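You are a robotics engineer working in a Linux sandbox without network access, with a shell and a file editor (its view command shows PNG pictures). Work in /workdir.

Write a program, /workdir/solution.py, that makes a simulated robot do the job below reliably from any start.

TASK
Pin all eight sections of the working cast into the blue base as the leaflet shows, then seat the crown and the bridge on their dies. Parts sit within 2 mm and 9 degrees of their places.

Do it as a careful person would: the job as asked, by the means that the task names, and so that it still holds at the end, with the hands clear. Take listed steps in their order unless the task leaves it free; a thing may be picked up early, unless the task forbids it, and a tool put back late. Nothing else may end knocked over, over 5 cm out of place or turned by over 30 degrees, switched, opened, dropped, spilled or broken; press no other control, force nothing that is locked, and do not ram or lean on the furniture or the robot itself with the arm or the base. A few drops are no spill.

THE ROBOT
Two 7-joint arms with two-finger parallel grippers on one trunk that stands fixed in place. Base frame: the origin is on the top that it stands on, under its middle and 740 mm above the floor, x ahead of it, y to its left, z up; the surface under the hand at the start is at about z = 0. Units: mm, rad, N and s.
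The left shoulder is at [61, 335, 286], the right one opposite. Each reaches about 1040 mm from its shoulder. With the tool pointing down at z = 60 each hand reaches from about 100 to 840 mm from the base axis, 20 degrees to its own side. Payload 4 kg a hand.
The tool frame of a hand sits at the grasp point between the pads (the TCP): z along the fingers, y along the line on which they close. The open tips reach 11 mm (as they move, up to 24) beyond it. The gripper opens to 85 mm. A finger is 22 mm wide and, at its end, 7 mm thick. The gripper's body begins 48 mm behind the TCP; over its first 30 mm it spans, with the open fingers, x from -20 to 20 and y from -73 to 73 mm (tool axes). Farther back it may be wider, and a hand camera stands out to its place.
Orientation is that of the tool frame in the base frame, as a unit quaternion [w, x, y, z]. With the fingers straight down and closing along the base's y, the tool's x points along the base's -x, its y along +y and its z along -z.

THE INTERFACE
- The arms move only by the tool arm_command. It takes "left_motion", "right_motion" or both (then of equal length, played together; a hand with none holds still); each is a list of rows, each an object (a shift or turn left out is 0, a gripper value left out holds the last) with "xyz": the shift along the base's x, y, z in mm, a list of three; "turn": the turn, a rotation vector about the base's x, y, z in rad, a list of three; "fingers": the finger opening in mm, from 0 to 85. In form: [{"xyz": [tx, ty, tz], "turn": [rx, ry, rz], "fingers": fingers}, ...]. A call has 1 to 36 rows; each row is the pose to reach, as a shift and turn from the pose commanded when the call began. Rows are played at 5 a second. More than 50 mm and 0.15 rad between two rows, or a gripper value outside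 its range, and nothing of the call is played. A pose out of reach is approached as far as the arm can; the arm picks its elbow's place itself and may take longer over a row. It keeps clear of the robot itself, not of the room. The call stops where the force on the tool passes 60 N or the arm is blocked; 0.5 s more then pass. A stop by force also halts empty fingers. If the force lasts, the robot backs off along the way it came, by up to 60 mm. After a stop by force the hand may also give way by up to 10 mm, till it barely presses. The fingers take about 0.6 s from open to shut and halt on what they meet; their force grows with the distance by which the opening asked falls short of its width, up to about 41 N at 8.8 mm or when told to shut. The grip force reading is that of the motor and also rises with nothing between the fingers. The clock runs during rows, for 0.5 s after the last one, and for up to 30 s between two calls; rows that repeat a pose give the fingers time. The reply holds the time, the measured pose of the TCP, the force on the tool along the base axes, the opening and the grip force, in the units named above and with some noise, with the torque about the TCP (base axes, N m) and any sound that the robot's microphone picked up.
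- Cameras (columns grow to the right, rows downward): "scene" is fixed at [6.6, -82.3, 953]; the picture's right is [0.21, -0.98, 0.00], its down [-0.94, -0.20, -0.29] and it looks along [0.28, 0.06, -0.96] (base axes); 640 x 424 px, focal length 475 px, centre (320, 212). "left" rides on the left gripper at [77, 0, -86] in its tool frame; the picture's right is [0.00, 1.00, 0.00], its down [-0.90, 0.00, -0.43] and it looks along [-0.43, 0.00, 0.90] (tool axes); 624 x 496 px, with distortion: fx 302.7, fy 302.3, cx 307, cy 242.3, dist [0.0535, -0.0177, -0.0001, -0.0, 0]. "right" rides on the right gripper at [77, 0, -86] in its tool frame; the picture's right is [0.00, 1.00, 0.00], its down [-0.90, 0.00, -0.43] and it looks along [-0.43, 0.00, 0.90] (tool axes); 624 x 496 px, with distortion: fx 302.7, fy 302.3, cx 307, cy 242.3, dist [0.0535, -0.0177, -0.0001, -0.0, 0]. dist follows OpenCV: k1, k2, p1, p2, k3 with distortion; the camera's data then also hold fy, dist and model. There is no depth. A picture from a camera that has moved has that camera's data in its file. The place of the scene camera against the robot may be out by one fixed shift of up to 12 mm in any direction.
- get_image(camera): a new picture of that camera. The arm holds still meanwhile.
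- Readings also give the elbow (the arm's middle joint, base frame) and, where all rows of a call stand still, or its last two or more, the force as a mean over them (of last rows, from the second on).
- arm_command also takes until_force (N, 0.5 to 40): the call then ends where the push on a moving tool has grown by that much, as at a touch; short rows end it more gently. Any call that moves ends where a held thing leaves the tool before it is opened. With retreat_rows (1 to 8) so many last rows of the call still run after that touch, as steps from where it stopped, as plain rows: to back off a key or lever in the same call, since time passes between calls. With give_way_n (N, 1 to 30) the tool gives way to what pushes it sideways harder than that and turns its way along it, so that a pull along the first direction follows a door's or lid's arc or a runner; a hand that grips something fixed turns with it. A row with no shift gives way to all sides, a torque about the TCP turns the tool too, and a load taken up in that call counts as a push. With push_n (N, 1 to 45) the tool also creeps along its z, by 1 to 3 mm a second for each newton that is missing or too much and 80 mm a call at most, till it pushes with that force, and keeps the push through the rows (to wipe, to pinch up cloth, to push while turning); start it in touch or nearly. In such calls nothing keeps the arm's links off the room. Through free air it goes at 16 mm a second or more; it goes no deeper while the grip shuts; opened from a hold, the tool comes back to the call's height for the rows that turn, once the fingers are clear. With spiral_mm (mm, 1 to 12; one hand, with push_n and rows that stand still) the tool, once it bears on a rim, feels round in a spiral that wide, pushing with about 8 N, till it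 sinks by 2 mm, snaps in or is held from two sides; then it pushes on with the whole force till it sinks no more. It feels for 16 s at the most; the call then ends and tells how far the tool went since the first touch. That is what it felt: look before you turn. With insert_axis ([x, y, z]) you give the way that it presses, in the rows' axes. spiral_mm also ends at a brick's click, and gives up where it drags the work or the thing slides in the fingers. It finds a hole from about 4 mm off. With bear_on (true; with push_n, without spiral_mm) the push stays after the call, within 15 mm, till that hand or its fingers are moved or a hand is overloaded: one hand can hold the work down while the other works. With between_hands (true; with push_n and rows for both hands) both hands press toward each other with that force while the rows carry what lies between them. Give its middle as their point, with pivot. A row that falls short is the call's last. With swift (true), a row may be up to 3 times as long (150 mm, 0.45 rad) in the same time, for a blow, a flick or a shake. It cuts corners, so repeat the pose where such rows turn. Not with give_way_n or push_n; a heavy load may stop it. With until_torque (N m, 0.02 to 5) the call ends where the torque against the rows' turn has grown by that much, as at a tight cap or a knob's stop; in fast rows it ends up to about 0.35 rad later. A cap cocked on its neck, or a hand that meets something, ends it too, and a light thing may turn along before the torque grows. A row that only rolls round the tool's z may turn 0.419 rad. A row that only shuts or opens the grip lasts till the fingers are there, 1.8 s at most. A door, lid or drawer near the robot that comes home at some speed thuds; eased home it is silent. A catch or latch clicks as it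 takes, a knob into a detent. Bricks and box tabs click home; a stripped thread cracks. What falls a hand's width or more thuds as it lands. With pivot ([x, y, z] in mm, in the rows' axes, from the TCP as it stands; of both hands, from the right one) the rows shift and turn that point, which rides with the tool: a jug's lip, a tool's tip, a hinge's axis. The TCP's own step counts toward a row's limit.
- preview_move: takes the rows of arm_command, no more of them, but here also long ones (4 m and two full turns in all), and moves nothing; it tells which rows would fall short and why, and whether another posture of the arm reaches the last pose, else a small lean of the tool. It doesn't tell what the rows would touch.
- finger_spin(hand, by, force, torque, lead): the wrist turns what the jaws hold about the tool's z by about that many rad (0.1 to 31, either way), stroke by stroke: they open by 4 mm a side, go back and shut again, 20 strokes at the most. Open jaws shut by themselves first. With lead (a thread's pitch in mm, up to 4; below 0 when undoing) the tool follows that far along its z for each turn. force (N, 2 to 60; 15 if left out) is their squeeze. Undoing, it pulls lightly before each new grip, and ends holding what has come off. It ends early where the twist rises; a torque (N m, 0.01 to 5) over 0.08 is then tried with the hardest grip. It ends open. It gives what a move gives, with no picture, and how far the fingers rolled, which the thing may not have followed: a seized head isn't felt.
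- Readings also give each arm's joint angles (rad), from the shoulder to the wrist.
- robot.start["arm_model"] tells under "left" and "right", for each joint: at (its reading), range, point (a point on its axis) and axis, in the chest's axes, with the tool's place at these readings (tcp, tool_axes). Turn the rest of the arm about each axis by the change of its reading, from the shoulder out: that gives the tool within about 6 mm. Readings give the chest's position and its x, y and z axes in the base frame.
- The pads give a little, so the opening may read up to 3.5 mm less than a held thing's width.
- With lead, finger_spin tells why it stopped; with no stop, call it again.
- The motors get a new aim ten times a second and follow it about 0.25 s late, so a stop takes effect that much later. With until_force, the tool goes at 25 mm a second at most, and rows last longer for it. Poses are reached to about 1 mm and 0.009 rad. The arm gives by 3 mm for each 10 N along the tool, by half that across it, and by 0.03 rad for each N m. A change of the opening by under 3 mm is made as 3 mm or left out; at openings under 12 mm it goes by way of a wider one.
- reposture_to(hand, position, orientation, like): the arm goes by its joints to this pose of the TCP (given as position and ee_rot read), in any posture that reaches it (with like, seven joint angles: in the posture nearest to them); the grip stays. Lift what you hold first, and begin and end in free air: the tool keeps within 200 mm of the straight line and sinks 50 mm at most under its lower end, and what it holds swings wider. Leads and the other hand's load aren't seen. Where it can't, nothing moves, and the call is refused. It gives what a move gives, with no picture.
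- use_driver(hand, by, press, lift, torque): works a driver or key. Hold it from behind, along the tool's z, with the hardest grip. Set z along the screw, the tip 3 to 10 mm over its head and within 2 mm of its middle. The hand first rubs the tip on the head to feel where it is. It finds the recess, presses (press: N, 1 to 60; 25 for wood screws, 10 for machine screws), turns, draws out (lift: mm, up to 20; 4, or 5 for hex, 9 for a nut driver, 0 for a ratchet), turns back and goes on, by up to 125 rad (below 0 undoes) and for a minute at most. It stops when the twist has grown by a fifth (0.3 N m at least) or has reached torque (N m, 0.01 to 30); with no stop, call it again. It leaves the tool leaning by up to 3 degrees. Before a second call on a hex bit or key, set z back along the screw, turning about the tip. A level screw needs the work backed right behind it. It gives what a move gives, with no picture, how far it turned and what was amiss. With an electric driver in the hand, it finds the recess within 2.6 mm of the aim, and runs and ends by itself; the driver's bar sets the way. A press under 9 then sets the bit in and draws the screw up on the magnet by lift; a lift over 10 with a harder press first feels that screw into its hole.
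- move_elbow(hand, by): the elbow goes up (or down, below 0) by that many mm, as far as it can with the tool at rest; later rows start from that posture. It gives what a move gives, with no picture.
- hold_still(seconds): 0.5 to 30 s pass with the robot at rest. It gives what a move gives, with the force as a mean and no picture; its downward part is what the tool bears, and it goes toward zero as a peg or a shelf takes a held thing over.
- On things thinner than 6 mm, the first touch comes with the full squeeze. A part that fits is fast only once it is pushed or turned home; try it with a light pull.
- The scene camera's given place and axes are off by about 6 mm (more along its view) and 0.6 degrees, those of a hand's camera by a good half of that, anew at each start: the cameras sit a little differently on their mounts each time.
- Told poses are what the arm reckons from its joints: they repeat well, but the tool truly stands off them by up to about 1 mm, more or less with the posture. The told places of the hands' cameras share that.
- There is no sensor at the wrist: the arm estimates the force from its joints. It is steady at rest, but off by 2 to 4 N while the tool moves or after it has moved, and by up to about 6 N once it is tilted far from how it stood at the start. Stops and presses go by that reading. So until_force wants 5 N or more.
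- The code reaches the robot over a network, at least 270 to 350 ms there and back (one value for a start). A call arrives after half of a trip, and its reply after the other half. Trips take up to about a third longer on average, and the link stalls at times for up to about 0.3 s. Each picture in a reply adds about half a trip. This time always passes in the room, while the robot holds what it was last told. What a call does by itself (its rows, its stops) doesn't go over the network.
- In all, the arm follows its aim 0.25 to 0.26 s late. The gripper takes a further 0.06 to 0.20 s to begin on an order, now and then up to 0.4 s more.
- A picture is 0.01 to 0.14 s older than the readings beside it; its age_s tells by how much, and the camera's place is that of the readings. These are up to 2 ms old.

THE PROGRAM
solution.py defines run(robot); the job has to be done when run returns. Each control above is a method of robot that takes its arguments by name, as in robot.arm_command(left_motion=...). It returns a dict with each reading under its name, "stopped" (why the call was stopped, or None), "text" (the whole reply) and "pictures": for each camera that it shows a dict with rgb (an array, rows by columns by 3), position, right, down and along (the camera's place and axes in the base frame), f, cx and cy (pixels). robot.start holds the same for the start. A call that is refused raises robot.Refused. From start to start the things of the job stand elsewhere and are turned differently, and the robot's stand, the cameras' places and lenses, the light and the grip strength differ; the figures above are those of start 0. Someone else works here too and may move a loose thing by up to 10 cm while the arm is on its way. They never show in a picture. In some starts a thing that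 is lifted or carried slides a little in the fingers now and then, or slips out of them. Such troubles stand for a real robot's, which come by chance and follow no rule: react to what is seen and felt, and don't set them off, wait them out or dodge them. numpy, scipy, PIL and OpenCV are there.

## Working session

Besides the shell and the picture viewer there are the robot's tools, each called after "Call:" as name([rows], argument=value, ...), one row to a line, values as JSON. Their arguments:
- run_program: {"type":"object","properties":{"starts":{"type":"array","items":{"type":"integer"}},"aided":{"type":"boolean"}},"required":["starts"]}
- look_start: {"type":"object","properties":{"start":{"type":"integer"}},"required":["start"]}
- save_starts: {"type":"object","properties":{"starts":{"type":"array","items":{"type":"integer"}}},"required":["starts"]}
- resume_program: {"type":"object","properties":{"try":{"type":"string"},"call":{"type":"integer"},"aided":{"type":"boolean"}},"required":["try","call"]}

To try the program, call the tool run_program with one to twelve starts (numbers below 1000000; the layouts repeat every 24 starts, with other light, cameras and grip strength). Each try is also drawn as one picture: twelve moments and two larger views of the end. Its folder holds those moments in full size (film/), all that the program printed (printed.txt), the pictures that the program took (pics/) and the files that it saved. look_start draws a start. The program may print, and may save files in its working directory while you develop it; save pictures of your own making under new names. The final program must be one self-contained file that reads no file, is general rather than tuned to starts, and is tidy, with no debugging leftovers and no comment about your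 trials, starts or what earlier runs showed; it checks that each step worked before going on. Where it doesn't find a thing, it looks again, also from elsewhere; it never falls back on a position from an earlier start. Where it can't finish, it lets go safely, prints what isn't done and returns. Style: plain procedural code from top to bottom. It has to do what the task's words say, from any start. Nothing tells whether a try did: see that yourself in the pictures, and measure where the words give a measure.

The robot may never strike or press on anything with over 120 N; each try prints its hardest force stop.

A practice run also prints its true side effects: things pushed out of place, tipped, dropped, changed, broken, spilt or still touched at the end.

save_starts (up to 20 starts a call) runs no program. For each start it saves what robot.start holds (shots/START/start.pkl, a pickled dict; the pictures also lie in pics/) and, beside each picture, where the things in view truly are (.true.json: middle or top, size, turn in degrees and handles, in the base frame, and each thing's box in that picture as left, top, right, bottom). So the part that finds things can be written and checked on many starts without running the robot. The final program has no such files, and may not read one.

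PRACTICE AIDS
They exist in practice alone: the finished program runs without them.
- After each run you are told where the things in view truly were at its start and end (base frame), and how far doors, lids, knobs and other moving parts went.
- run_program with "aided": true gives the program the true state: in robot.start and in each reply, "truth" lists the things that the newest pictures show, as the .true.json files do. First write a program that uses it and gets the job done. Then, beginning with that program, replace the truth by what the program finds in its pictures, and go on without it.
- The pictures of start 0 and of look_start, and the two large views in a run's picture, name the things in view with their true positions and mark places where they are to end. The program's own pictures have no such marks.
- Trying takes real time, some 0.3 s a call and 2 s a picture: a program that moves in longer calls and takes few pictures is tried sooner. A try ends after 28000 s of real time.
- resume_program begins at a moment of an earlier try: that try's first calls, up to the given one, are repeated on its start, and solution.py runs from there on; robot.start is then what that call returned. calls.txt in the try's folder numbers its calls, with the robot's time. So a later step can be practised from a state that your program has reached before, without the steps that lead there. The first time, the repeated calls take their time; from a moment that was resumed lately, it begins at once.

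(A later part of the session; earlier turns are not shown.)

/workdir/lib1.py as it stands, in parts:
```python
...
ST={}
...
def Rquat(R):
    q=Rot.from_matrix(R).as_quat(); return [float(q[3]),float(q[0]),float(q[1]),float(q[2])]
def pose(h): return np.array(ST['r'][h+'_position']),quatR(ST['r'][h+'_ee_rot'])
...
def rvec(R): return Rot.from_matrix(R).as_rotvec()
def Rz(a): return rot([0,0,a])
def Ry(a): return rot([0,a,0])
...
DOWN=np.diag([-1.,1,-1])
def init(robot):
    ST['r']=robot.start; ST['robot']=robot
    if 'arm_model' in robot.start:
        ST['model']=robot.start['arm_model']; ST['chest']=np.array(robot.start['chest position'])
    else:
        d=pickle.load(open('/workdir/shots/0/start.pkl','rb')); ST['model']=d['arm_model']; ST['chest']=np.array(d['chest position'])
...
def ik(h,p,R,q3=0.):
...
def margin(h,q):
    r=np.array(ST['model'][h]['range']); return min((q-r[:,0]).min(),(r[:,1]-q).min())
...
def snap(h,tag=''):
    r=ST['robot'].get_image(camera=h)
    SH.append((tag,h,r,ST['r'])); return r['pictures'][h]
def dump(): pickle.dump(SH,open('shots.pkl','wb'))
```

View /workdir/v/a.png

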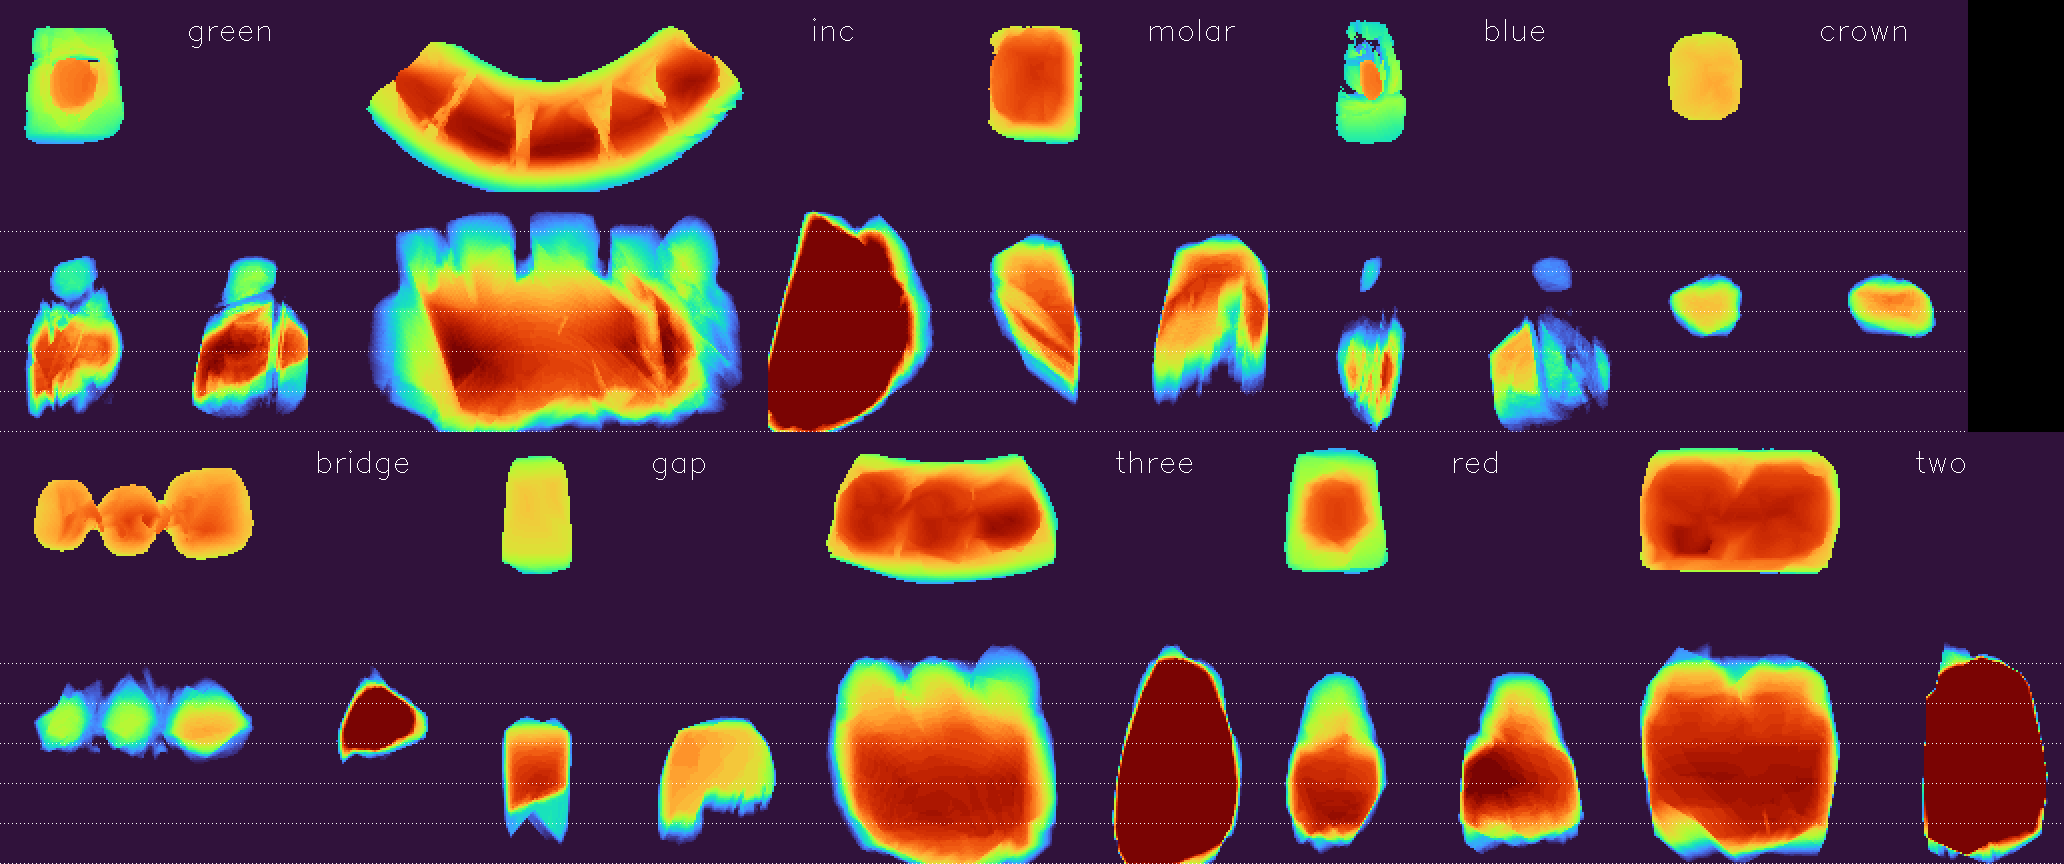

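```bash
cd /workdir; cat > lib2.py <<'E'
CMD={}
def cmd(h):
    if h not in CMD: CMD[h]=pose(h)
    return CMD[h]
def show(tag,h,p,R):
    r=ST['r']; p1,R1=pose(h)
    extra=[l for l in r['text'].split('\n') if not l.startswith(('clock','left_','right_','chest','left joints','right joints'))]
    print(tag,h[0],np.round(p1,1),'err',np.round(p1-p,1),np.round(rvec(R1@R.T)*1000).astype(int),r['stopped'] or '','t',r['clock'],'F',r[h+'_force'],'gap',r[h+'_finger_gap'],r[h+'_grasp_force'],extra or '')
def go(h,p=None,R=None,f=None,step=40,hold=0,tag='go',**kw):
    p0,R0=cmd(h); p=p0 if p is None else np.array(p,float); R=R0 if R is None else R
    d=p-p0; rv=rvec(R@R0.T)
    n=int(max(1,np.ceil(np.linalg.norm(d)/step),np.ceil(np.linalg.norm(rv)/0.13)))
    rows=[{'xyz':list(map(float,d*k/n)),'turn':list(map(float,rv*k/n))} for k in list(range(1,n+1))+[n]*hold]
    if f is not None:
        for r in rows: r['fingers']=float(f)
    ST['r']=r=ST['robot'].arm_command(**{h+'_motion':rows},**kw)
    show(tag,h,p,R)
    CMD[h]=(p,R)
    if r['stopped'] or 'push_n' in kw or 'give_way_n' in kw or np.linalg.norm(pose(h)[0]-p)>3: CMD[h]=(pose(h)[0],R)
    return r
def jump(h,p,R):
    p=np.array(p,float); q=ik(h,p,R)
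    if q is None or margin(h,q)<0.02:
        print('no ik',h,p,q); return False
    try: ST['r']=ST['robot'].reposture_to(hand=h,position=list(map(float,p)),orientation=Rquat(R),like=list(map(float,q)))
    except ST['robot'].Refused as e:
        print('refused',e); return False
    CMD[h]=(p,R); show('jump',h,p,R); return True
def park(h):
    if abs(pose(h)[0][1])<400:
        go(h,cmd(h)[0]*[1,1,0]+[0,0,330]); jump(h,[380,450 if h=='left' else -450,330],DOWN)
HOLE=np.array([[-31.19,9.68,-176.5],[-30.1,-2.04,-169.8],[-27.61,-11.78,-161.2],[-19.38,-26.52,-140],[-13.17,-32.19,-124.4],[19.38,-26.52,-40],[24.27,-19.4,-27.7],[27.61,-11.78,-18.8],[30.1,-2.04,-10.2],[31.19,9.68,-3.5],[31.83,21.42,-3.1]])
HOLE[:,:2]-=0.15*np.c_[np.cos(np.radians(HOLE[:,2])),np.sin(np.radians(HOLE[:,2]))]
PARTS={'two':('hr',30,24,[9,10]),'molar':('hl',52,-24,[0]),'three':('hr',52,-24,[2,3]),'inc':('hl',0,-24,[4,5]),'green':('hl',-52,-24,[8]),'gap':('hr',0,-24,[7]),'blue':('hl',-30,24,[6]),'red':('hr',-30,24,[1]),'bridge':('hr',-52,-24,[6,8]),'crown':('hl',30,24,[1])}
def T(R,t):
    M=np.eye(4); M[:3,:3]=R; M[:3,3]=t; return M
def slot(n): return T(np.eye(3),[PARTS[n][1],PARTS[n][2],16])
def seat(n):
    H=HOLE[PARTS[n][3]]; d=H[-1]-H[0]
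    yaw=np.arctan2(d[1],d[0]) if len(H)>1 else np.radians(H[0,2]+90)
    return T(Rz(yaw),[*H[:,:2].mean(0),5.5 if n in('bridge','crown') else 0])
W0={'hr':T(Rz(np.radians(-80.13)),[278.1,-245,0]),'hl':T(Rz(np.radians(-96.9)),[213,129,0]),'base':T(Rz(np.radians(-90)),[253.46,-100.1,62])}
def grip(x,y,ztip,flip,tilt=0):
    R=Ry(tilt)@Rz(np.pi*flip)@DOWN
    return T(R,np.array([x,y,ztip])-R[:,2]*23.7)
def mv(h,M,dz=0,**kw): return go(h,M[:3,3]+[0,0,dz],M[:3,:3],**kw)
def travel(h,M,z=170):
    p=M[:3,3]*[1,1,0]+[0,0,z]; R=M[:3,:3]
    if cmd(h)[0][2]<z-10: go(h,cmd(h)[0]*[1,1,0]+[0,0,z])
    return jump(h,p,R)
E
cat > e4.py <<'E'
def run(robot):
    init(robot)
    park('left'); park('right')
    h='left'
    B=W0['base']@grip(0,-5,0,0)
    travel(h,B,200); mv(h,B,15,f=0,hold=3); snap(h,'closed')
    for k in range(3): go(h,tag='zero')
    for k in range(3): go(h,cmd(h)[0]+[0.3,0,0],tag='small')
    for k in range(3): go(h,cmd(h)[0]+[0,0,-2],tag='down')
    mv(h,B,-8,until_force=6,step=2,tag='touch')
    ST['r']=robot.hold_still(seconds=0.5); show('still',h,*cmd(h))
    for k in range(5): go(h,cmd(h)[0]+[0,0,-1],hold=2,tag='press')
    mv(h,B,40)
    for n,h,y,zt in(('two','left',0,4),('molar','left',0,4),('three','left',-1,4),('inc','right',-6,4)):
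        print('=====',n)
        park('left' if h=='right' else 'right')
        best=None
        for flip in(0,1):
            G=grip(0,y,zt,flip); A=W0[PARTS[n][0]]@slot(n)@G; B=W0['base']@seat(n)@G
            qs=[ik(h,M[:3,3],M[:3,:3]) for M in(A,B)]
            m=min(-9 if q is None else margin(h,q) for q in qs); sc=min(m,.15)-0.01*(A[0,0]+B[0,0])
            print(flip,m,sc)
            if best is None or sc>best[0]: best=(sc,A,B)
        sc,A,B=best
        travel(h,A); mv(h,A,45,f=34,hold=2); snap(h,n+' pre')
        mv(h,A,step=15,hold=1); snap(h,n+' around')
        go(h,f=0,tag='shut'); snap(h,n+' gripped')
        for dz in(2,5): mv(h,A,dz,hold=2,tag='pull')
        mv(h,A,60,step=15); snap(h,n+' lifted')
        travel(h,B); mv(h,B,35); snap(h,n+' over')
        mv(h,B,12,step=10,hold=1); snap(h,n+' hover')
        mv(h,B,-4,until_force=8,step=2,tag='insert'); print('   height',pose(h)[0][2]-B[2,3])
        go(h,push_n=15,hold=8,tag='push'); print('   height',pose(h)[0][2]-B[2,3]); snap(h,n+' in')
        go(h,f=26,tag='open'); mv(h,B,45,step=15); snap(h,n+' after')
        dump()
E
cat lib1.py lib2.py e4.py > solution.py
```

```text
(no output)
```

Call:
run_program(starts=[0], aided=true)

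```text
start 0: the program ran to its end; ended at 244 s after 121 calls; force stops 0; side effects: dies end broken; picture: runs/008_start0/film.png
truly, at the start (base frame, mm): green-tipped die middle [195.0, 184.0, 23.0], turned -97.0 degrees; incisor section middle [186.0, 132.0, 26.0], turned -97.0 degrees; single molar section middle [183.0, 80.0, 24.0], turned -97.0 degrees; blue-tipped die middle [240.0, 156.0, 23.0], turned -97.0 degrees; zirconia bridge middle [246.0, -199.0, 32.0], turned -80.0 degrees; toothless section middle [254.0, -249.0, 20.0], turned -80.0 degrees; three-tooth section middle [263.0, -300.0, 26.0], turned -80.0 degrees; red-tipped die middle [296.0, -211.0, 23.0], turned -80.0 degrees; two-molar section middle [306.0, -270.0, 24.0], turned -80.0 degrees; leaflet middle [489.0, -43.0, 133.0], turned -87.0 degrees; die holder middle [278.0, -245.0, 17.0], turned -80.0 degrees; die holder middle [213.0, 129.0, 17.0], turned -97.0 degrees; die hardener bottle middle [562.0, -440.0, 55.0], turned -96.0 degrees
truly, at the end (base frame, mm): green-tipped die middle [194.0, 183.0, 23.0], turned -97.0 degrees; incisor section middle [221.0, -104.0, 70.0], turned -82.0 degrees; single molar section middle [4300.0, 8500.0, -60734.0], turned -97.0 degrees; blue-tipped die middle [239.0, 156.0, 23.0], turned -97.0 degrees; metal crown middle [232.0, 96.0, 32.0], turned -97.0 degrees; zirconia bridge middle [246.0, -198.0, 32.0], turned -80.0 degrees; toothless section middle [254.0, -249.0, 20.0], turned -80.0 degrees; three-tooth section middle [234.0, -76.0, 70.0], turned -150.0 degrees; red-tipped die middle [296.0, -211.0, 23.0], turned -80.0 degrees; two-molar section middle [269.0, -132.0, 68.0], turned -3.0 degrees; die holder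 middle [278.0, -245.0, 17.0], turned -80.0 degrees; die holder middle [212.0, 129.0, 17.0], turned -97.0 degrees; leaflet middle [489.0, -43.0, 133.0], turned -87.0 degrees
5  2. ] [-1 -2  6]  t 183.6 F [-0.5, 0.9, 14.3] gap 15.5 40.8 
   height -2.0
open l [234.  -76.3  87.6] err [ 0.   0.1 -0.1] [ 1 -2  6]  t 185.8 F [0.3, -0.7, 1.5] gap 25.6 0.2 
go l [233.9 -75.3 128.8] err [ 0.   0.6 -5.9] [-1 -2  6]  t 187.4 F [0.7, -0.2, -1.5] gap 25.6 0.0 
===== inc
go l [233.6 -75.1 330.3] err [-0.3  0.2  0.3] [-1 -2  6]  t 190.2 F [0.4, 0.0, -0.1] gap 25.6 0.0 
jump l [379.9 449.8 329.9] err [-0.1 -0.2 -0.1] [0 2 0]  t 203.5 F [2.2, -1.4, -0.2] gap 25.6 0.0 
0 0.17502560308705029 0.15051692124968635
1 0.055498131774375015 0.054981210524688656
jump r [182.7 133.  169.7] err [-0.5  0.4 -0.3] [ 0 -3  2]  t 212.9 F [-1.2, 0.0, -2.3] gap 85.3 0.0 
go r [183.2 132.3  88.9] err [-0.  -0.3  0.2] [-4 -1  0]  t 215.3 F [-0.6, 1.4, -1.8] gap 33.6 0.0 
go r [183.2 132.9  43.4] err [-0.   0.3 -0.3] [-4 -1  0]  t 217.5 F [-0.7, -0.5, -1.2] gap 33.6 0.1 
shut r [183.5 133.1  43.8] err [0.3 0.5 0.1] [-1 -1  2]  t 219.8 F [0.5, 0.1, -1.2] gap 18.9 41.0 
pull r [183.3 132.8  45.6] err [ 0.1  0.2 -0.1] [-4 -1  2]  t 221.9 F [-0.4, 0.3, -1.7] gap 18.9 40.6 
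pull r [183.2 132.8  48.4] err [-0.   0.2 -0.3] [-4 -1  0]  t 223.4 F [-0.7, 0.2, -2.7] gap 18.9 40.9 
go r [183.1 132.9 103.7] err [-0.1  0.3  0. ] [-4 -1  0]  t 225.1 F [-0.5, 1.8, -2.6] gap 18.9 40.5 
go r [182.8 132.5 169.9] err [-0.4 -0.1 -0.1] [-1 -1  2]  t 227.0 F [0.4, 2.0, -2.2] gap 18.9 40.6 
jump r [ 218.6 -104.1  169.8] err [ 0.3  0.1 -0.2] [-1 -4 -1]  t 229.9 F [-0.4, 0.3, -1.9] gap 18.9 40.7 
go r [ 217.7 -104.7  124.4] err [-0.6 -0.5 -0.3] [-1 -4 -1]  t 231.2 F [-1.2, 0.0, -1.6] gap 18.9 41.3 
go r [ 218.2 -104.   101.1] err [-0.1  0.2 -0.6] [-4 -2 -1]  t 233.4 F [0.0, 0.9, -1.9] gap 18.9 40.3 
insert r [ 218.2 -104.8   97.9] err [-0.1 -0.6 12.2] [-4 -2 -1] stopped in row 5 (right hand): the force on the tool changed by as much as was asked; the commanded pose now lies on the row's line, as far along as the tool got t 235.9 F [-0.7, 1.2, -1.6] gap 18.5 41.0 ["stopped in row 5 (right hand): the force on the tool changed by as much as was asked; the commanded pose now lies on the row's line, as far along as the tool got"]
   height 8.200000000000003
push r [ 218.4 -104.6   97.8] err [ 0.2  0.2 -0.1] [ 6 -2 -1]  t 238.5 F [-2.4, -2.1, 14.4] gap 18.5 40.8 
   height 8.099999999999994
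open r [ 218.5 -104.5   97.6] err [ 0.1  0.1 -0.2] [ 6 -5 -1]  t 241.3 F [-0.8, 1.3, -2.6] gap 26.5 0.2 
go r [ 218.1 -104.2  128.3] err [-0.2  0.  -6.4] [ 0  0 -1]  t 242.8 F [-0.2, 0.9, -2.5] gap 26.5 0.0
```

```bash
cd /workdir; grep -v -e '^jump' $(ls -d runs/* | tail -1)/printed.txt | cut -c1-260 | head -90
```

```text
go l [447.3 106.6 330. ] err [0.1 0.1 0. ] [0 0 0]  t 0.9 F [0.3, -0.4, -1.6] gap 85.3 0.0 
go r [ 374.1 -267.7  329.6] err [-0.2  0.2 -0.4] [-2  0  0]  t 18.1 F [-0.7, -0.1, -0.8] gap 85.3 0.0 
go l [ 248.4 -100.1  100.5] err [-0.1  0.  -0.2] [-3  0  3]  t 40.8 F [1.4, -0.6, 1.5] gap 0.0 31.1 
zero l [ 248.4 -100.2  100.6] err [-0.1 -0.1 -0.1] [-3  0  3]  t 42.4 F [1.4, -0.7, 1.5] gap 0.0 31.2 
zero l [ 248.4 -100.2  100.6] err [-0.1 -0.1 -0.1] [-3  0  3]  t 43.5 F [1.4, -0.8, 1.5] gap 0.0 30.4 
zero l [ 248.4 -100.2  100.6] err [-0.1 -0.1 -0.1] [-3  0  3]  t 44.7 F [1.4, -0.8, 1.5] gap 0.0 30.8 
small l [ 248.4 -100.2  100.6] err [-0.4 -0.1 -0.1] [-3  0  3]  t 45.7 F [1.4, -0.8, 1.6] gap 0.0 30.8 
small l [ 249.4 -100.   100.5] err [ 0.3  0.1 -0.2] [-3  0  3]  t 46.7 F [1.3, -1.0, 1.4] gap 0.0 30.6 
small l [ 249.3 -100.1  100.5] err [-0.1  0.  -0.2] [-3  0  3]  t 47.8 F [1.3, -1.0, 1.4] gap 0.0 31.2 
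down l [ 249.4 -100.1   98.4] err [ 0.   0.  -0.3] [-3  0  3]  t 48.9 F [1.5, -1.0, 1.5] gap 0.0 30.6 
down l [ 249.2 -100.2   96.3] err [-0.2 -0.1 -0.4] [-3  0  3]  t 50.0 F [1.4, -1.2, 1.0] gap 0.0 31.3 
down l [ 249.5 -100.3   94.5] err [ 0.1 -0.2 -0.2] [-3  0  3]  t 51.0 F [1.7, -1.3, 0.5] gap 0.0 30.4 
touch l [ 249.2 -100.6   85.8] err [ 0.7 -0.5  8.1] [-3  0  3] stopped in row 8 (left hand): the force on the tool changed by as much as was asked; the commanded pose now lies on the row's line, as far along as the tool got t 53.5 F [0.7, -0.1, 1.6] gap 0.0 30
still l [ 249.4 -100.6   85.8] err [0.2 0.  0. ] [-3  0  3]  t 54.8 F [1.1, -0.2, 1.1] gap 0.0 30.6 
press l [ 249.4 -100.6   85.8] err [0.2 0.  1. ] [-3  0  3]  t 56.3 F [0.8, 0.4, 3.6] gap 0.0 30.9 
press l [ 249.4 -100.6   85.8] err [0.2 0.  2. ] [-3  0  3]  t 57.7 F [0.6, 0.9, 5.6] gap 0.0 31.6 
press l [ 249.4 -100.6   85.8] err [0.2 0.  3. ] [-3  0  3]  t 59.1 F [0.4, 1.6, 7.7] gap 0.0 31.2 
press l [ 249.4 -100.6   85.8] err [0. 0. 1.] [-3  0  3]  t 60.7 F [0.1, 2.2, 9.7] gap 0.0 30.9 
press l [ 249.4 -100.6   85.8] err [0. 0. 2.] [-3  0  3]  t 62.2 F [-0.1, 2.8, 11.6] gap 0.0 31.0 
go l [248.5 -99.7 123.3] err [ 0.   0.4 -2.4] [-3  0  3]  t 63.5 F [1.5, 0.0, -0.8] gap 0.0 31.0 
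===== two
0 0.13288257414679538 0.14458188094023752
1 0.9275403394223947 0.13830069320655786
go l [248.1 -99.2 167.3] err [-0.4  0.9 -2.7] [-3  0  3]  t 64.7 F [0.5, 0.7, -0.6] gap 0.0 30.9 
go l [ 307.1 -270.3   88.4] err [ 0.2  0.1 -0.3] [-4  1  2]  t 69.8 F [2.2, 0.0, 0.6] gap 34.0 0.1 
go l [ 307.1 -270.5   43.8] err [ 0.2 -0.1  0.1] [-4  1  2]  t 72.1 F [1.5, -0.4, 1.4] gap 34.0 0.1 
shut l [ 307.2 -270.6   44.3] err [ 0.3 -0.2  0.6] [-4  1  2]  t 74.0 F [1.4, -0.5, 1.8] gap 14.7 41.0 
pull l [ 306.9 -270.2   45.6] err [ 0.   0.2 -0.1] [-4  1  2]  t 76.0 F [1.4, -0.3, 0.7] gap 14.7 40.4 
pull l [ 307.2 -270.5   48.5] err [ 0.3 -0.1 -0.2] [-4  1  2]  t 77.7 F [0.5, -0.2, -0.7] gap 14.7 41.5 
go l [ 307.  -269.8  104. ] err [0.1 0.6 0.3] [0 3 2]  t 79.3 F [0.8, -0.1, -0.6] gap 14.7 40.3 
go l [ 306.5 -270.1  169.9] err [-0.4  0.3 -0.1] [1 2 2]  t 81.1 F [0.3, 0.2, -0.7] gap 14.7 41.0 
go l [ 268.9 -131.4  124.5] err [-0.1  0.1 -0.2] [-4  2  0]  t 97.7 F [1.0, -0.7, 0.8] gap 14.5 40.2 
go l [ 269.  -131.1  101. ] err [-0.   0.4 -0.7] [-4  2  0]  t 99.9 F [0.4, 0.2, 0.6] gap 14.5 41.1 
insert l [ 269.9 -131.4   88. ] err [0.9 0.1 2.3] [-2  2  0]  t 102.9 F [2.0, 2.7, 5.7] gap 14.5 41.1 
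   height -1.7000000000000028
push l [ 269.8 -131.6   87.9] err [ 0.8 -0.1  2.2] [2 0 0]  t 105.5 F [0.9, 5.5, 14.6] gap 14.5 40.5 
   height -1.7999999999999972
open l [ 269.8 -131.4   87.7] err [ 0.   0.2 -0.2] [-2  2  0]  t 107.8 F [0.7, 1.3, 1.2] gap 25.6 0.0 
go l [ 267.7 -131.1  127.6] err [-1.3  0.4 -7.1] [-2  0  0]  t 109.5 F [0.8, 0.0, 0.1] gap 25.6 0.0 
===== molar
0 0.1373858067207312 0.12620309034816607
1 0.1373827836169914 0.14856549998955657
go l [ 268.2 -131.   170.1] err [0.5 0.1 0.1] [-2  0  0]  t 111.3 F [0.5, -0.6, -0.8] gap 25.6 0.1 
go l [182.8  80.6  88.4] err [-0.1  0.3 -0.3] [-1  1 -1]  t 118.4 F [1.6, 0.3, 0.6] gap 33.6 0.0 
go l [182.9  80.8  43.8] err [-0.   0.5  0.1] [-1  1 -1]  t 120.6 F [0.3, 0.8, 1.3] gap 33.6 0.1 
shut l [182.8  80.7  44. ] err [-0.1  0.4  0.3] [-3  0 -1]  t 122.6 F [-0.1, 0.7, 1.4] gap 12.8 41.2 ['heard: crash']
pull l [183.1  80.6  45.7] err [0.2 0.3 0. ] [-3  0 -1]  t 124.8 F [0.6, 0.6, 0.0] gap 12.8 40.7 
pull l [182.9  80.4  48.7] err [-0.   0.1  0. ] [-3  0 -1]  t 126.3 F [-0.1, 0.5, -0.9] gap 12.8 41.1 
go l [182.9  80.2 103.8] err [-0.  -0.1  0.1] [-3  0 -1]  t 128.0 F [1.5, -0.1, -0.7] gap 12.8 40.5 
go l [182.4  80.3 170.4] err [-0.5  0.   0.4] [-3  0  0]  t 129.9 F [0.9, -0.1, -0.4] gap 12.8 40.8 
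go l [262.8 -68.8 124.3] err [-0.3  0.3 -0.4] [0 2 1]  t 136.1 F [0.2, -0.8, 1.0] gap 12.8 40.5 
go l [263.1 -68.9 101.3] err [-0.   0.2 -0.4] [0 2 1]  t 138.3 F [-0.1, -0.2, 0.9] gap 12.8 41.0 
insert l [263.3 -68.8  87.9] err [0.2 0.3 2.2] [0 2 1]  t 141.3 F [0.2, 0.4, 4.7] gap 12.8 40.9 
   height -1.7999999999999972
push l [263.4 -69.1  87.9] err [ 0.3 -0.   2.2] [0 0 1]  t 144.1 F [-1.2, 2.9, 14.8] gap 12.8 40.9 
   height -1.7999999999999972
open l [263.4 -68.8  87.8] err [ 0.   0.3 -0.1] [0 2 1]  t 146.4 F [1.1, -0.2, 0.3] gap 25.6 0.1 
go l [263.4 -69.3 128.3] err [ 0.3 -0.2 -6.4] [-2  2  1]  t 148.1 F [1.4, 0.4, -0.8] gap 25.6 0.0 
===== three
0 0.05332271275996803 0.04630556836190088
1 0.6996302517993538 0.15701714439806713
go l [262.9 -68.9 170.2] err [-0.5  0.4  0.2] [-2  2  1]  t 149.9 F [0.8, 0.0, -1.0] gap 25.6 0.0 
go l [ 262.7 -300.4   89. ] err [0.3 0.1 0.3] [1 2 1]  t 158.1 F [1.6, -0.1, -0.3] gap 33.6 0.2 
go l [ 262.6 -300.6   43.5] err [ 0.2 -0.1 -0.2] [1 2 1]  t 160.4 F [-0.3, -1.3, 0.1] gap 33.6 0.0 
shut l [ 262.6 -300.7   44. ] err [ 0.2 -0.2  0.3] [1 2 1]  t 162.4 F [-0.4, -1.0, 0.7] gap 16.0 41.1 
pull l [ 262.4 -300.3   45.9] err [0.  0.2 0.2] [1 2 1]  t 164.4 F [-0.5, -1.3, -0.7] gap 16.0 40.6 
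pull l [ 262.5 -300.3   48.8] err [0.1 0.2 0.1] [1 2 1]  t 165.9 F [0.1, -0.9, -0.7] gap 16.0 40.7 
go l [ 262.7 -300.3  103.6] err [ 0.3  0.2 -0.1] [3 3 1]  t 167.6 F [-0.6, 0.0, -0.6] gap 16.0 40.9 
go l [ 262.6 -299.9  170.4] err [0.2 0.6 0.4] [1 2 1]  t 169.4 F [1.3, -0.7, -0.9] gap 16.0 41.0 
go l [234.  -76.  124.2] err [ 0.1 -0.1 -0.5] [-1 -2  6]  t 175.6 F [1.1, 0.6, 0.6] gap 16.0 40.6 
go l [233.3 -75.6 101.8] err [-0.6  0.3  0.1] [-1 -2  6]  t 177.9 F [-0.5, 0.3, 0.4] gap 16.0 40.7 
insert l [233.9 -76.3  88.1] err [ 0.  -0.4  2.4] [ 1 -2  6]  t 180.9 F [0.1, 0.2, 6.3] gap 16.0 40.5 
   height -1.6000000000000085
push l [234.  -76.4  87.7] err [ 0.1 -0.5  2. ] [-1 -2  6]  t 183.6 F [-0.5, 0.9, 14.3] gap 15.5 40.8 
   height -2.0
open l [234.  -76.3  87.6] err [ 0.   0.1 -0.1] [ 1 -2  6]  t 185.8 F [0.3, -0.7, 1.5] gap 25.6 0.2 
go l [233.9 -75.3 128.8] err [ 0.   0.6 -5.9] [-1 -2  6]  t 187.4 F [0.7, -0.2, -1.5] gap 25.6 0.0 
===== inc
go l [233.6 -75.1 330.3] err [-0.3  0.2  0.3] [-1 -2  6]  t 190.2 F [0.4, 0.0, -0.1] gap 25.6 0.0 
0 0.17502560308705029 0.15051692124968635
1 0.055498131774375015 0.054981210524688656
go r [183.2 132.3  88.9] err [-0.  -0.3  0.2] [-4 -1  0]  t 215.3 F [-0.6, 1.4, -1.8] gap 33.6 0.0 
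go r [183.2 132.9  43.4] err [-0.   0.3 -0.3] [-4 -1  0]  t 217.5 F [-0.7, -0.5, -1.2] gap 33.6 0.1 
shut r [183.5 133.1  43.8] err [0.3 0.5 0.1] [-1 -1  2]  t 219.8 F [0.5, 0.1, -1.2] gap 18.9 41.0 
pull r [183.3 132.8  45.6] err [ 0.1  0.2 -0.1] [-4 -1  2]  t 221.9 F [-0.4, 0.3, -1.7] gap 18.9 40.6 
pull r [183.2 132.8  48.4] err [-0.   0.2 -0.3] [-4 -1  0]  t 223.4 F [-0.7, 0.2, -2.7] gap 18.9 40.9 
go r [183.1 132.9 103.7] err [-0.1  0.3  0. ] [-4 -1  0]  t 225.1 F [-0.5, 1.8, -2.6] gap 18.9 40.5 
go r [182.8 132.5 169.9] err [-0.4 -0.1 -0.1] [-1 -1  2]  t 227.0 F [0.4, 2.0, -2.2] gap 18.9 40.6 
go r [ 217.7 -104.7  124.4] err [-0.6 -0.5 -0.3] [-1 -4 -1]  t 231.2 F [-1.2, 0.0, -1.6] gap 18.9 41.3 
go r [ 218.2 -104.   101.1] err [-0.1  0.2 -0.6] [-4 -2 -1]  t 233.4 F [0.0, 0.9, -1.9] gap 18.9 40.3 
```

```bash
cd /workdir; cat > sheet.py <<'E'
import pickle,cv2,numpy as np,sys
def sheet(items,out='v/a.png',cols=6,box=(227,387,235,385),k=2):
    t=[]
    for tag,rgb in items:
        x=cv2.resize(np.ascontiguousarray(rgb[box[2]:box[3],box[0]:box[1]][::-1,::-1]),None,fx=k,fy=k,interpolation=cv2.INTER_CUBIC)
        cv2.putText(x,tag,(3,16),0,.55,(255,0,0),2); t.append(x)
    while len(t)%cols: t.append(t[0]*0)
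    cv2.imwrite(out,np.vstack([np.hstack(t[i:i+cols]) for i in range(0,len(t),cols)])[:,:,::-1])
E
python3 - <<'E'
from sheet import *
S=pickle.load(open('runs/008_start0/shots.pkl','rb'))
sheet([(t,r['pictures'][h]['rgb']) for t,h,r,m in S if t.split()[-1] in('around','gripped','lifted','hover','in','after')],box=(227,387,205,345))
for t,h,r,m in S:
    if t.startswith('molar'): print(t,[(x['centre'],x['yaw'],x['tilt']) for x in r['truth'] if 'single' in x['name']])
E
```

```text
molar pre [([183.0, 80.0, 24.0], -97.0, 0)]
molar around [([183.0, 80.0, 24.0], -97.0, 0)]
molar gripped [([4300.0, 8500.0, -60734.0], -97.0, 0)]
molar lifted [([4300.0, 8500.0, -60734.0], -97.0, 0)]
molar over [([4300.0, 8500.0, -60734.0], -97.0, 0)]
molar hover [([4300.0, 8500.0, -60734.0], -97.0, 0)]
molar in [([4300.0, 8500.0, -60734.0], -97.0, 0)]
molar after [([4300.0, 8500.0, -60734.0], -97.0, 0)]
```

View /workdir/v/a.png

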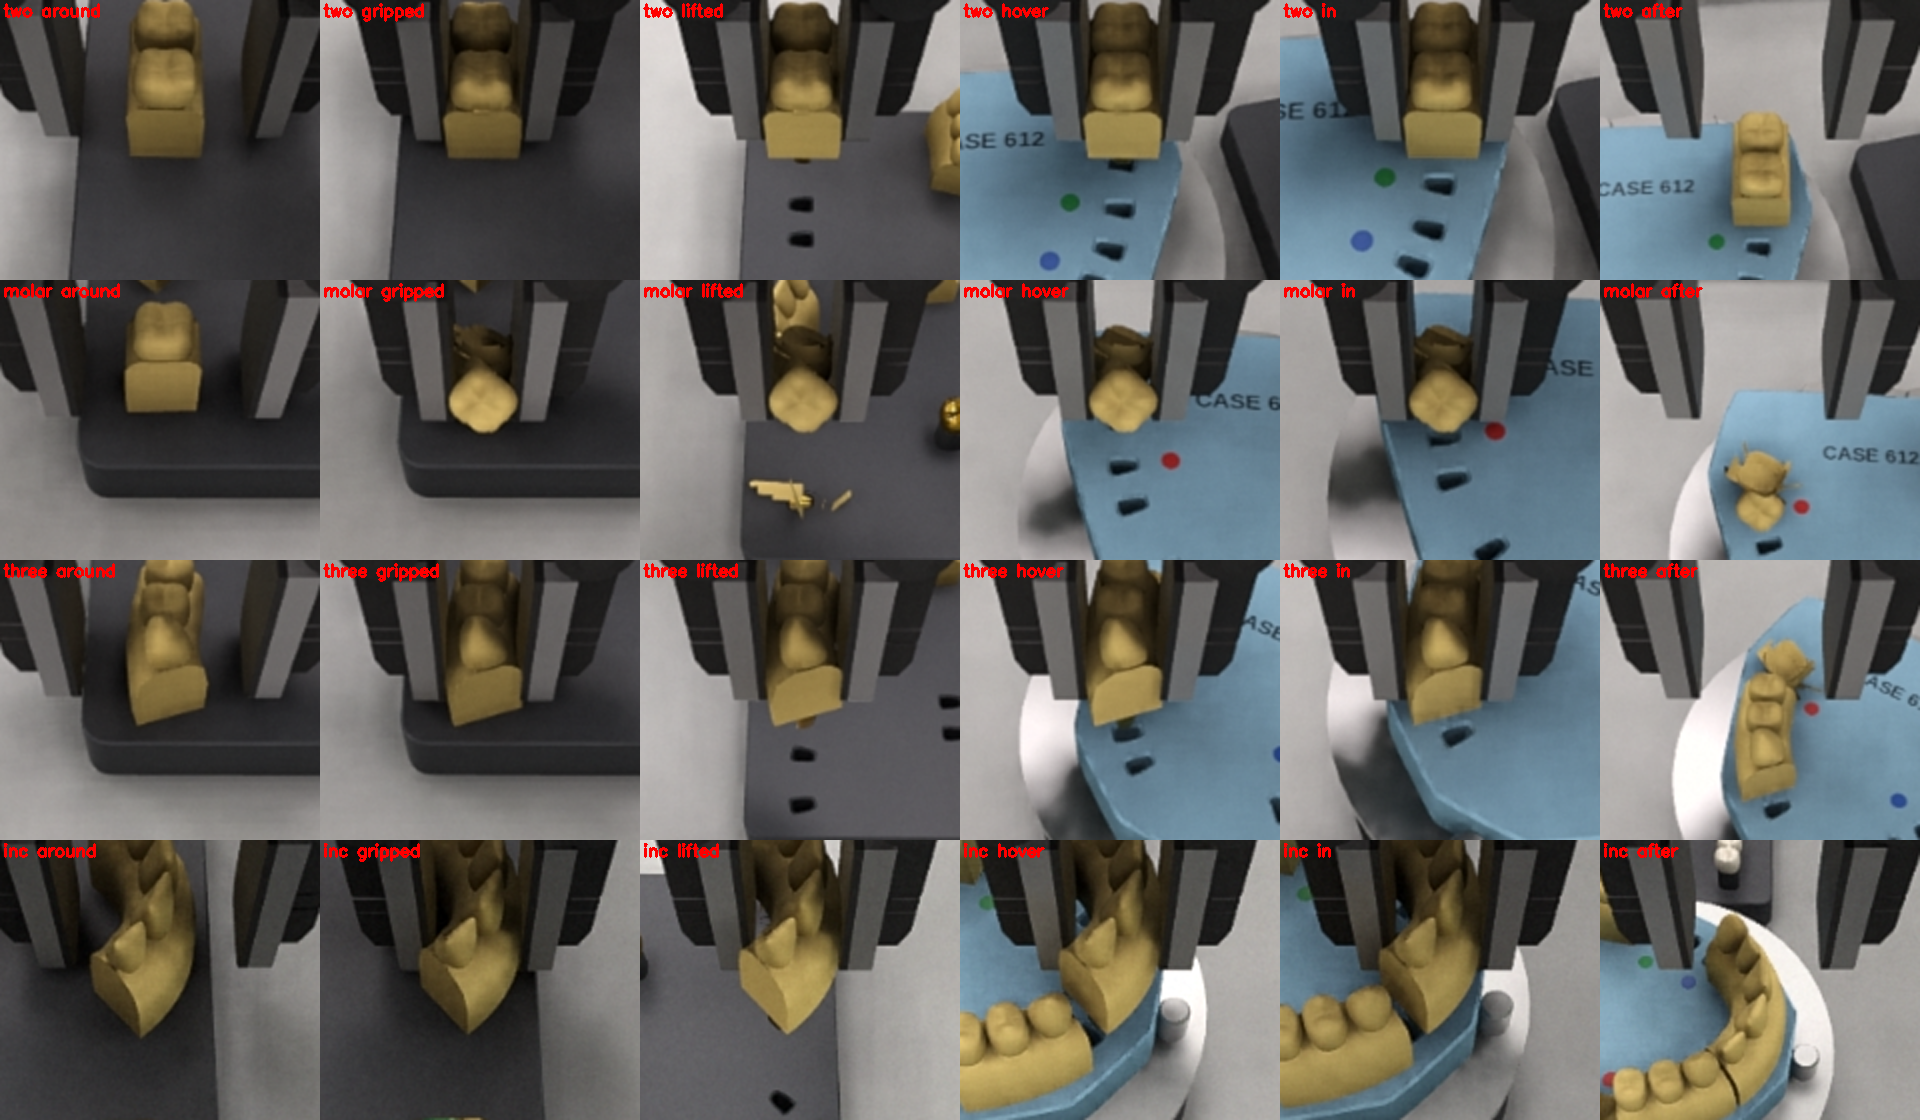

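```bash
cd /workdir; sed -i 's/PARTS\[n\]\[2\],16\])/PARTS[n][2],18])/' lib2.py; cat > e5.py <<'E'
def plan(n,h,x,y,zt,tilt=0):
    best=None
    for flip in(0,1):
        G=grip(x,y,zt,flip,tilt); A=W0[PARTS[n][0]]@slot(n)@G; B=W0['base']@seat(n)@G
        qs=[ik(h,M[:3,3],M[:3,:3]) for M in(A,B)]
        m=min(-9 if q is None else margin(h,q) for q in qs); sc=min(m,.15)-0.01*(A[0,0]+B[0,0])
        if best is None or sc>best[0]: best=(sc,A,B)
    return best[1:]
def run(robot):
    init(robot)
    park('left'); park('right')
    h='left'
    for n,zt,w in(('molar',4,15),('green',3,15),('blue',14.5,8),('crown',11.5,11),('red',14.5,10),('gap',5,15),('bridge',11.5,11)):
        print('=====',n)
        A,B=plan(n,h,0,0,zt)
        travel(h,A); mv(h,A,45,f=26,hold=2)
        mv(h,A,step=15,hold=1,tag='at'); snap(h,n+' around')
        go(h,f=w+2,tag='near %g'%(w+2))
        for k in range(5):
            f=max(w-1.2-3.05*k,0); r=go(h,f=f,tag='shut %g'%f)
            r2=ST['r']=robot.hold_still(seconds=0.5); print('    ',r2[h+'_finger_gap'],r2[h+'_grasp_force'],'crash' in r2['text'])
            if k==0: snap(h,n+' gripped')
            if 'crash' in r['text']+r2['text'] or f==0: break
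        snap(h,n+' hard')
        go(h,f=26,tag='open'); mv(h,A,60,step=15)
    dump()
E
cat lib1.py lib2.py e5.py > solution.py
```

```text
(no output)
```

Call:
run_program(starts=[0], aided=true)

```text
start 0: the program ran to its end; ended at 237 s after 137 calls; force stops 1, the hardest at 60 N; side effects: dies end broken; picture: runs/009_start0/film.png
truly, at the start (base frame, mm): green-tipped die middle [195.0, 184.0, 23.0], turned -97.0 degrees; incisor section middle [186.0, 132.0, 26.0], turned -97.0 degrees; single molar section middle [183.0, 80.0, 24.0], turned -97.0 degrees; blue-tipped die middle [240.0, 156.0, 23.0], turned -97.0 degrees; zirconia bridge middle [246.0, -199.0, 32.0], turned -80.0 degrees; toothless section middle [254.0, -249.0, 20.0], turned -80.0 degrees; three-tooth section middle [263.0, -300.0, 26.0], turned -80.0 degrees; red-tipped die middle [296.0, -211.0, 23.0], turned -80.0 degrees; two-molar section middle [306.0, -270.0, 24.0], turned -80.0 degrees; leaflet middle [489.0, -43.0, 133.0], turned -87.0 degrees; die holder middle [278.0, -245.0, 17.0], turned -80.0 degrees; die holder middle [213.0, 129.0, 17.0], turned -97.0 degrees; die hardener bottle middle [562.0, -440.0, 55.0], turned -96.0 degrees
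truly, at the end (base frame, mm): green-tipped die middle [194.0, 180.0, 23.0], turned -96.0 degrees; incisor section middle [186.0, 129.0, 26.0], turned -96.0 degrees; single molar section middle [4300.0, 8500.0, -60734.0], turned -97.0 degrees; blue-tipped die middle [239.0, 153.0, 23.0], turned -96.0 degrees; zirconia bridge middle [246.0, -199.0, 32.0], turned -82.0 degrees; toothless section middle [254.0, -249.0, 20.0], turned -80.0 degrees; three-tooth section middle [263.0, -300.0, 26.0], turned -80.0 degrees; red-tipped die middle [297.0, -211.0, 23.0], turned -80.0 degrees; two-molar section middle [306.0, -270.0, 24.0], turned -80.0 degrees; die holder middle [278.0, -245.0, 17.0], turned -80.0 degrees; leaflet middle [489.0, -43.0, 133.0], turned -87.0 degrees; die hardener bottle middle [562.0, -440.0, 55.0], turned -96.0 degrees; die holder middle [213.0, 126.0, 17.0], turned -96.0 degrees; dowel pins box middle [542.0, -570.0, 25.0], turned -87.0 degrees
 4.65 l [ 254.3 -249.    46.8] err [-0.2  0.1  0.1] [-1 -2  2]  t 203.8 F [0.4, -0.9, 2.3] gap 14.5 40.9 ['stops so far: 1, the hardest at 60 N']
     14.5 40.9 False
shut 1.6 l [ 254.3 -249.    46.8] err [-0.2  0.1  0.1] [-1 -2  2]  t 206.2 F [0.4, -0.9, 2.2] gap 14.5 41.1 ['stops so far: 1, the hardest at 60 N']
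     14.5 40.4 False
open l [ 254.3 -249.    46.8] err [-0.2  0.1  0.1] [-1 -2  2]  t 209.4 F [0.5, -0.9, 2.2] gap 26.5 0.1 ['stops so far: 1, the hardest at 60 N']
go l [ 254.3 -249.   107.5] err [-0.2  0.1  0.8] [-3 -3  2]  t 211.1 F [0.9, 0.1, -0.7] gap 26.5 0.1 ['stops so far: 1, the hardest at 60 N']
===== bridge
go l [ 254.3 -248.9  169.7] err [-0.2  0.2 -0.3] [-1 -2  2]  t 212.4 F [1.0, -0.1, -0.7] gap 26.5 0.1 ['stops so far: 1, the hardest at 60 N']
jump l [ 245.4 -197.7  169.9] err [-0.1  0.2 -0.1] [-3 -3  2]  t 214.1 F [1.0, -0.8, 0.2] gap 26.5 0.1 ['stops so far: 1, the hardest at 60 N']
go l [ 245.6 -197.8   98. ] err [ 0.1  0.1 -0.2] [-1 -2  2]  t 215.8 F [0.3, -0.1, -0.7] gap 26.5 0.0 ['stops so far: 1, the hardest at 60 N']
at l [ 245.4 -197.3   52.9] err [-0.1  0.6 -0.3] [-1 -2  2]  t 217.4 F [-0.5, -1.4, 1.6] gap 26.5 0.1 ['stops so far: 1, the hardest at 60 N']
near 13 l [ 245.5 -197.4   53.3] err [-0.   0.5  0.1] [-1 -2  2]  t 219.2 F [-0.5, -1.5, 1.6] gap 13.2 0.2 ['stops so far: 1, the hardest at 60 N']
shut 9.8 l [ 245.5 -197.4   53.3] err [-0.   0.5  0.1] [-1 -2  2]  t 220.8 F [-0.5, -1.5, 1.7] gap 12.0 18.5 ['stops so far: 1, the hardest at 60 N']
     12.0 19.2 False
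shut 6.75 l [ 245.5 -197.4   53.3] err [-0.   0.5  0.1] [-1 -2  2]  t 223.7 F [-0.5, -1.4, 1.7] gap 12.0 19.4 ['stops so far: 1, the hardest at 60 N']
     12.0 18.8 False
shut 3.7 l [ 245.4 -197.4   53.3] err [-0.1  0.5  0.1] [-1 -2  2]  t 226.3 F [-0.4, -1.3, 1.6] gap 12.0 34.5 ['stops so far: 1, the hardest at 60 N']
     12.0 34.7 False
shut 0.65 l [ 245.4 -197.4   53.3] err [-0.1  0.5  0.1] [-1 -2  2]  t 228.8 F [-0.5, -1.3, 1.7] gap 12.0 35.2 ['stops so far: 1, the hardest at 60 N']
     12.0 34.6 False
shut 0 l [ 245.4 -197.4   53.3] err [-0.1  0.5  0.1] [-1 -2  2]  t 231.2 F [-0.6, -1.3, 1.7] gap 12.0 34.7 ['stops so far: 1, the hardest at 60 N']
     12.0 34.5 False
open l [ 245.5 -197.4   53.2] err [-0.   0.5  0. ] [-1 -2  2]  t 234.7 F [-0.6, -1.3, 1.6] gap 26.0 0.0 ['stops so far: 1, the hardest at 60 N']
go l [ 245.2 -198.   113.3] err [-0.3 -0.1  0.1] [-3 -3  2]  t 236.5 F [0.9, -0.1, -0.9] gap 26.0 0.0 ['stops so far: 1, the hardest at 60 N']
```

```bash
cd /workdir; grep -v -e '^jump' -e '^go' -e '^open' $(ls -d runs/* | tail -1)/printed.txt | sed 's/ l \[.*F \[/ F [/' | cut -c1-200 | head -90
```

```text
===== molar
at F [-0.1, -0.1, 1.6] gap 25.6 0.0 
near 17 F [-0.1, -0.1, 1.7] gap 16.8 0.1 
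shut 13.8 F [0.0, -0.1, 1.7] gap 14.5 2.9 
     14.5 2.5 False
shut 10.75 F [0.0, -0.2, 1.6] gap 14.5 19.2 
     14.5 19.4 False
shut 7.7 F [-0.1, -0.1, 1.6] gap 14.5 23.8 
     14.5 23.5 False
shut 4.65 F [1.0, -0.9, 0.0] gap 13.7 31.1 ['heard: crash', 'stops so far: 1, the hardest at 60 N', 'stopped in row 1 (left hand): the force on the tool passed its limit at 60 N (the readings are from
     13.7 31.4 False
===== green
at F [1.1, -0.4, 0.6] gap 26.5 0.0 ['left hand out of reach, approached as far as the arm can: row 1 (row 1: joint 4, 7 at its end (1 is at the shoulder); short by 8.0 mm and 0.0 rad)', 'stops so far:
near 17 F [1.1, -0.3, 0.6] gap 17.2 0.1 ['stops so far: 1, the hardest at 60 N']
shut 13.8 F [1.2, -0.2, 0.7] gap 13.2 0.1 ['stops so far: 1, the hardest at 60 N']
     13.2 0.1 False
shut 10.75 F [1.1, -0.3, 0.5] gap 10.5 0.1 ['stops so far: 1, the hardest at 60 N']
     10.5 0.1 False
shut 7.7 F [1.1, -0.3, 0.6] gap 6.7 0.0 ['stops so far: 1, the hardest at 60 N']
     6.7 0.0 False
shut 4.65 F [1.2, -0.4, 0.6] gap 5.2 0.1 ['stops so far: 1, the hardest at 60 N']
     5.2 0.0 False
shut 1.6 F [1.1, -0.3, 0.6] gap 0.0 29.5 ['stops so far: 1, the hardest at 60 N']
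     0.0 29.1 False
===== blue
at F [1.3, 0.3, 1.7] gap 26.0 0.0 ['stops so far: 1, the hardest at 60 N']
near 10 F [1.2, 0.4, 1.6] gap 10.1 0.1 ['stops so far: 1, the hardest at 60 N']
shut 6.8 F [0.6, 0.3, 5.0] gap 6.7 3.6 ['stops so far: 1, the hardest at 60 N']
     6.3 1.7 False
shut 3.75 F [0.7, 0.2, 5.0] gap 6.1 36.1 ['stops so far: 1, the hardest at 60 N']
     6.1 36.0 False
shut 0.7 F [0.5, 0.1, 5.2] gap 6.1 36.2 ['stops so far: 1, the hardest at 60 N']
     6.1 35.8 False
shut 0 F [0.4, 0.1, 5.1] gap 6.1 36.1 ['stops so far: 1, the hardest at 60 N']
     6.1 36.2 False
===== crown
at F [0.9, -0.4, 0.7] gap 26.0 0.1 ['stops so far: 1, the hardest at 60 N']
near 13 F [0.9, -0.5, 0.6] gap 12.8 0.0 ['stops so far: 1, the hardest at 60 N']
shut 9.8 F [1.1, -0.6, 0.7] gap 11.5 16.8 ['stops so far: 1, the hardest at 60 N']
     11.5 16.2 False
shut 6.75 F [1.0, -0.6, 0.9] gap 11.5 17.0 ['stops so far: 1, the hardest at 60 N']
     11.5 16.6 False
shut 3.7 F [1.0, -0.5, 0.8] gap 11.5 27.8 ['stops so far: 1, the hardest at 60 N']
     11.5 28.0 False
shut 0.65 F [1.0, -0.5, 0.8] gap 11.5 27.9 ['stops so far: 1, the hardest at 60 N']
     11.5 28.3 False
shut 0 F [1.0, -0.6, 0.8] gap 11.5 28.3 ['stops so far: 1, the hardest at 60 N']
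     11.5 28.6 False
===== red
at F [0.4, -0.5, 0.8] gap 25.6 0.0 ['stops so far: 1, the hardest at 60 N']
near 12 F [0.4, -0.5, 0.7] gap 11.5 0.0 ['stops so far: 1, the hardest at 60 N']
shut 8.8 F [0.4, -0.4, 1.0] gap 9.7 0.4 ['stops so far: 1, the hardest at 60 N']
     9.7 0.7 False
shut 5.75 F [-0.5, -0.7, 3.0] gap 8.4 18.3 ['stops so far: 1, the hardest at 60 N']
     7.6 17.3 False
shut 2.7 F [-0.3, -0.6, 3.4] gap 7.1 33.7 ['stops so far: 1, the hardest at 60 N']
     7.1 33.5 False
shut 0 F [-0.3, -0.7, 3.3] gap 7.1 33.8 ['stops so far: 1, the hardest at 60 N']
     7.1 34.1 False
===== gap
at F [0.4, -0.9, 2.3] gap 26.0 0.0 ['stops so far: 1, the hardest at 60 N']
near 17 F [0.4, -0.9, 2.3] gap 17.2 0.0 ['stops so far: 1, the hardest at 60 N']
shut 13.8 F [0.4, -0.9, 2.2] gap 14.5 1.1 ['stops so far: 1, the hardest at 60 N']
     14.5 1.0 False
shut 10.75 F [0.4, -1.0, 2.2] gap 14.5 18.5 ['stops so far: 1, the hardest at 60 N']
     14.5 18.5 False
shut 7.7 F [0.4, -0.9, 2.2] gap 14.5 24.4 ['stops so far: 1, the hardest at 60 N']
     14.5 23.8 False
shut 4.65 F [0.4, -0.9, 2.3] gap 14.5 40.9 ['stops so far: 1, the hardest at 60 N']
     14.5 40.9 False
shut 1.6 F [0.4, -0.9, 2.2] gap 14.5 41.1 ['stops so far: 1, the hardest at 60 N']
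     14.5 40.4 False
===== bridge
at F [-0.5, -1.4, 1.6] gap 26.5 0.1 ['stops so far: 1, the hardest at 60 N']
near 13 F [-0.5, -1.5, 1.6] gap 13.2 0.2 ['stops so far: 1, the hardest at 60 N']
shut 9.8 F [-0.5, -1.5, 1.7] gap 12.0 18.5 ['stops so far: 1, the hardest at 60 N']
     12.0 19.2 False
shut 6.75 F [-0.5, -1.4, 1.7] gap 12.0 19.4 ['stops so far: 1, the hardest at 60 N']
     12.0 18.8 False
shut 3.7 F [-0.4, -1.3, 1.6] gap 12.0 34.5 ['stops so far: 1, the hardest at 60 N']
     12.0 34.7 False
shut 0.65 F [-0.5, -1.3, 1.7] gap 12.0 35.2 ['stops so far: 1, the hardest at 60 N']
     12.0 34.6 False
shut 0 F [-0.6, -1.3, 1.7] gap 12.0 34.7 ['stops so far: 1, the hardest at 60 N']
     12.0 34.5 False
```

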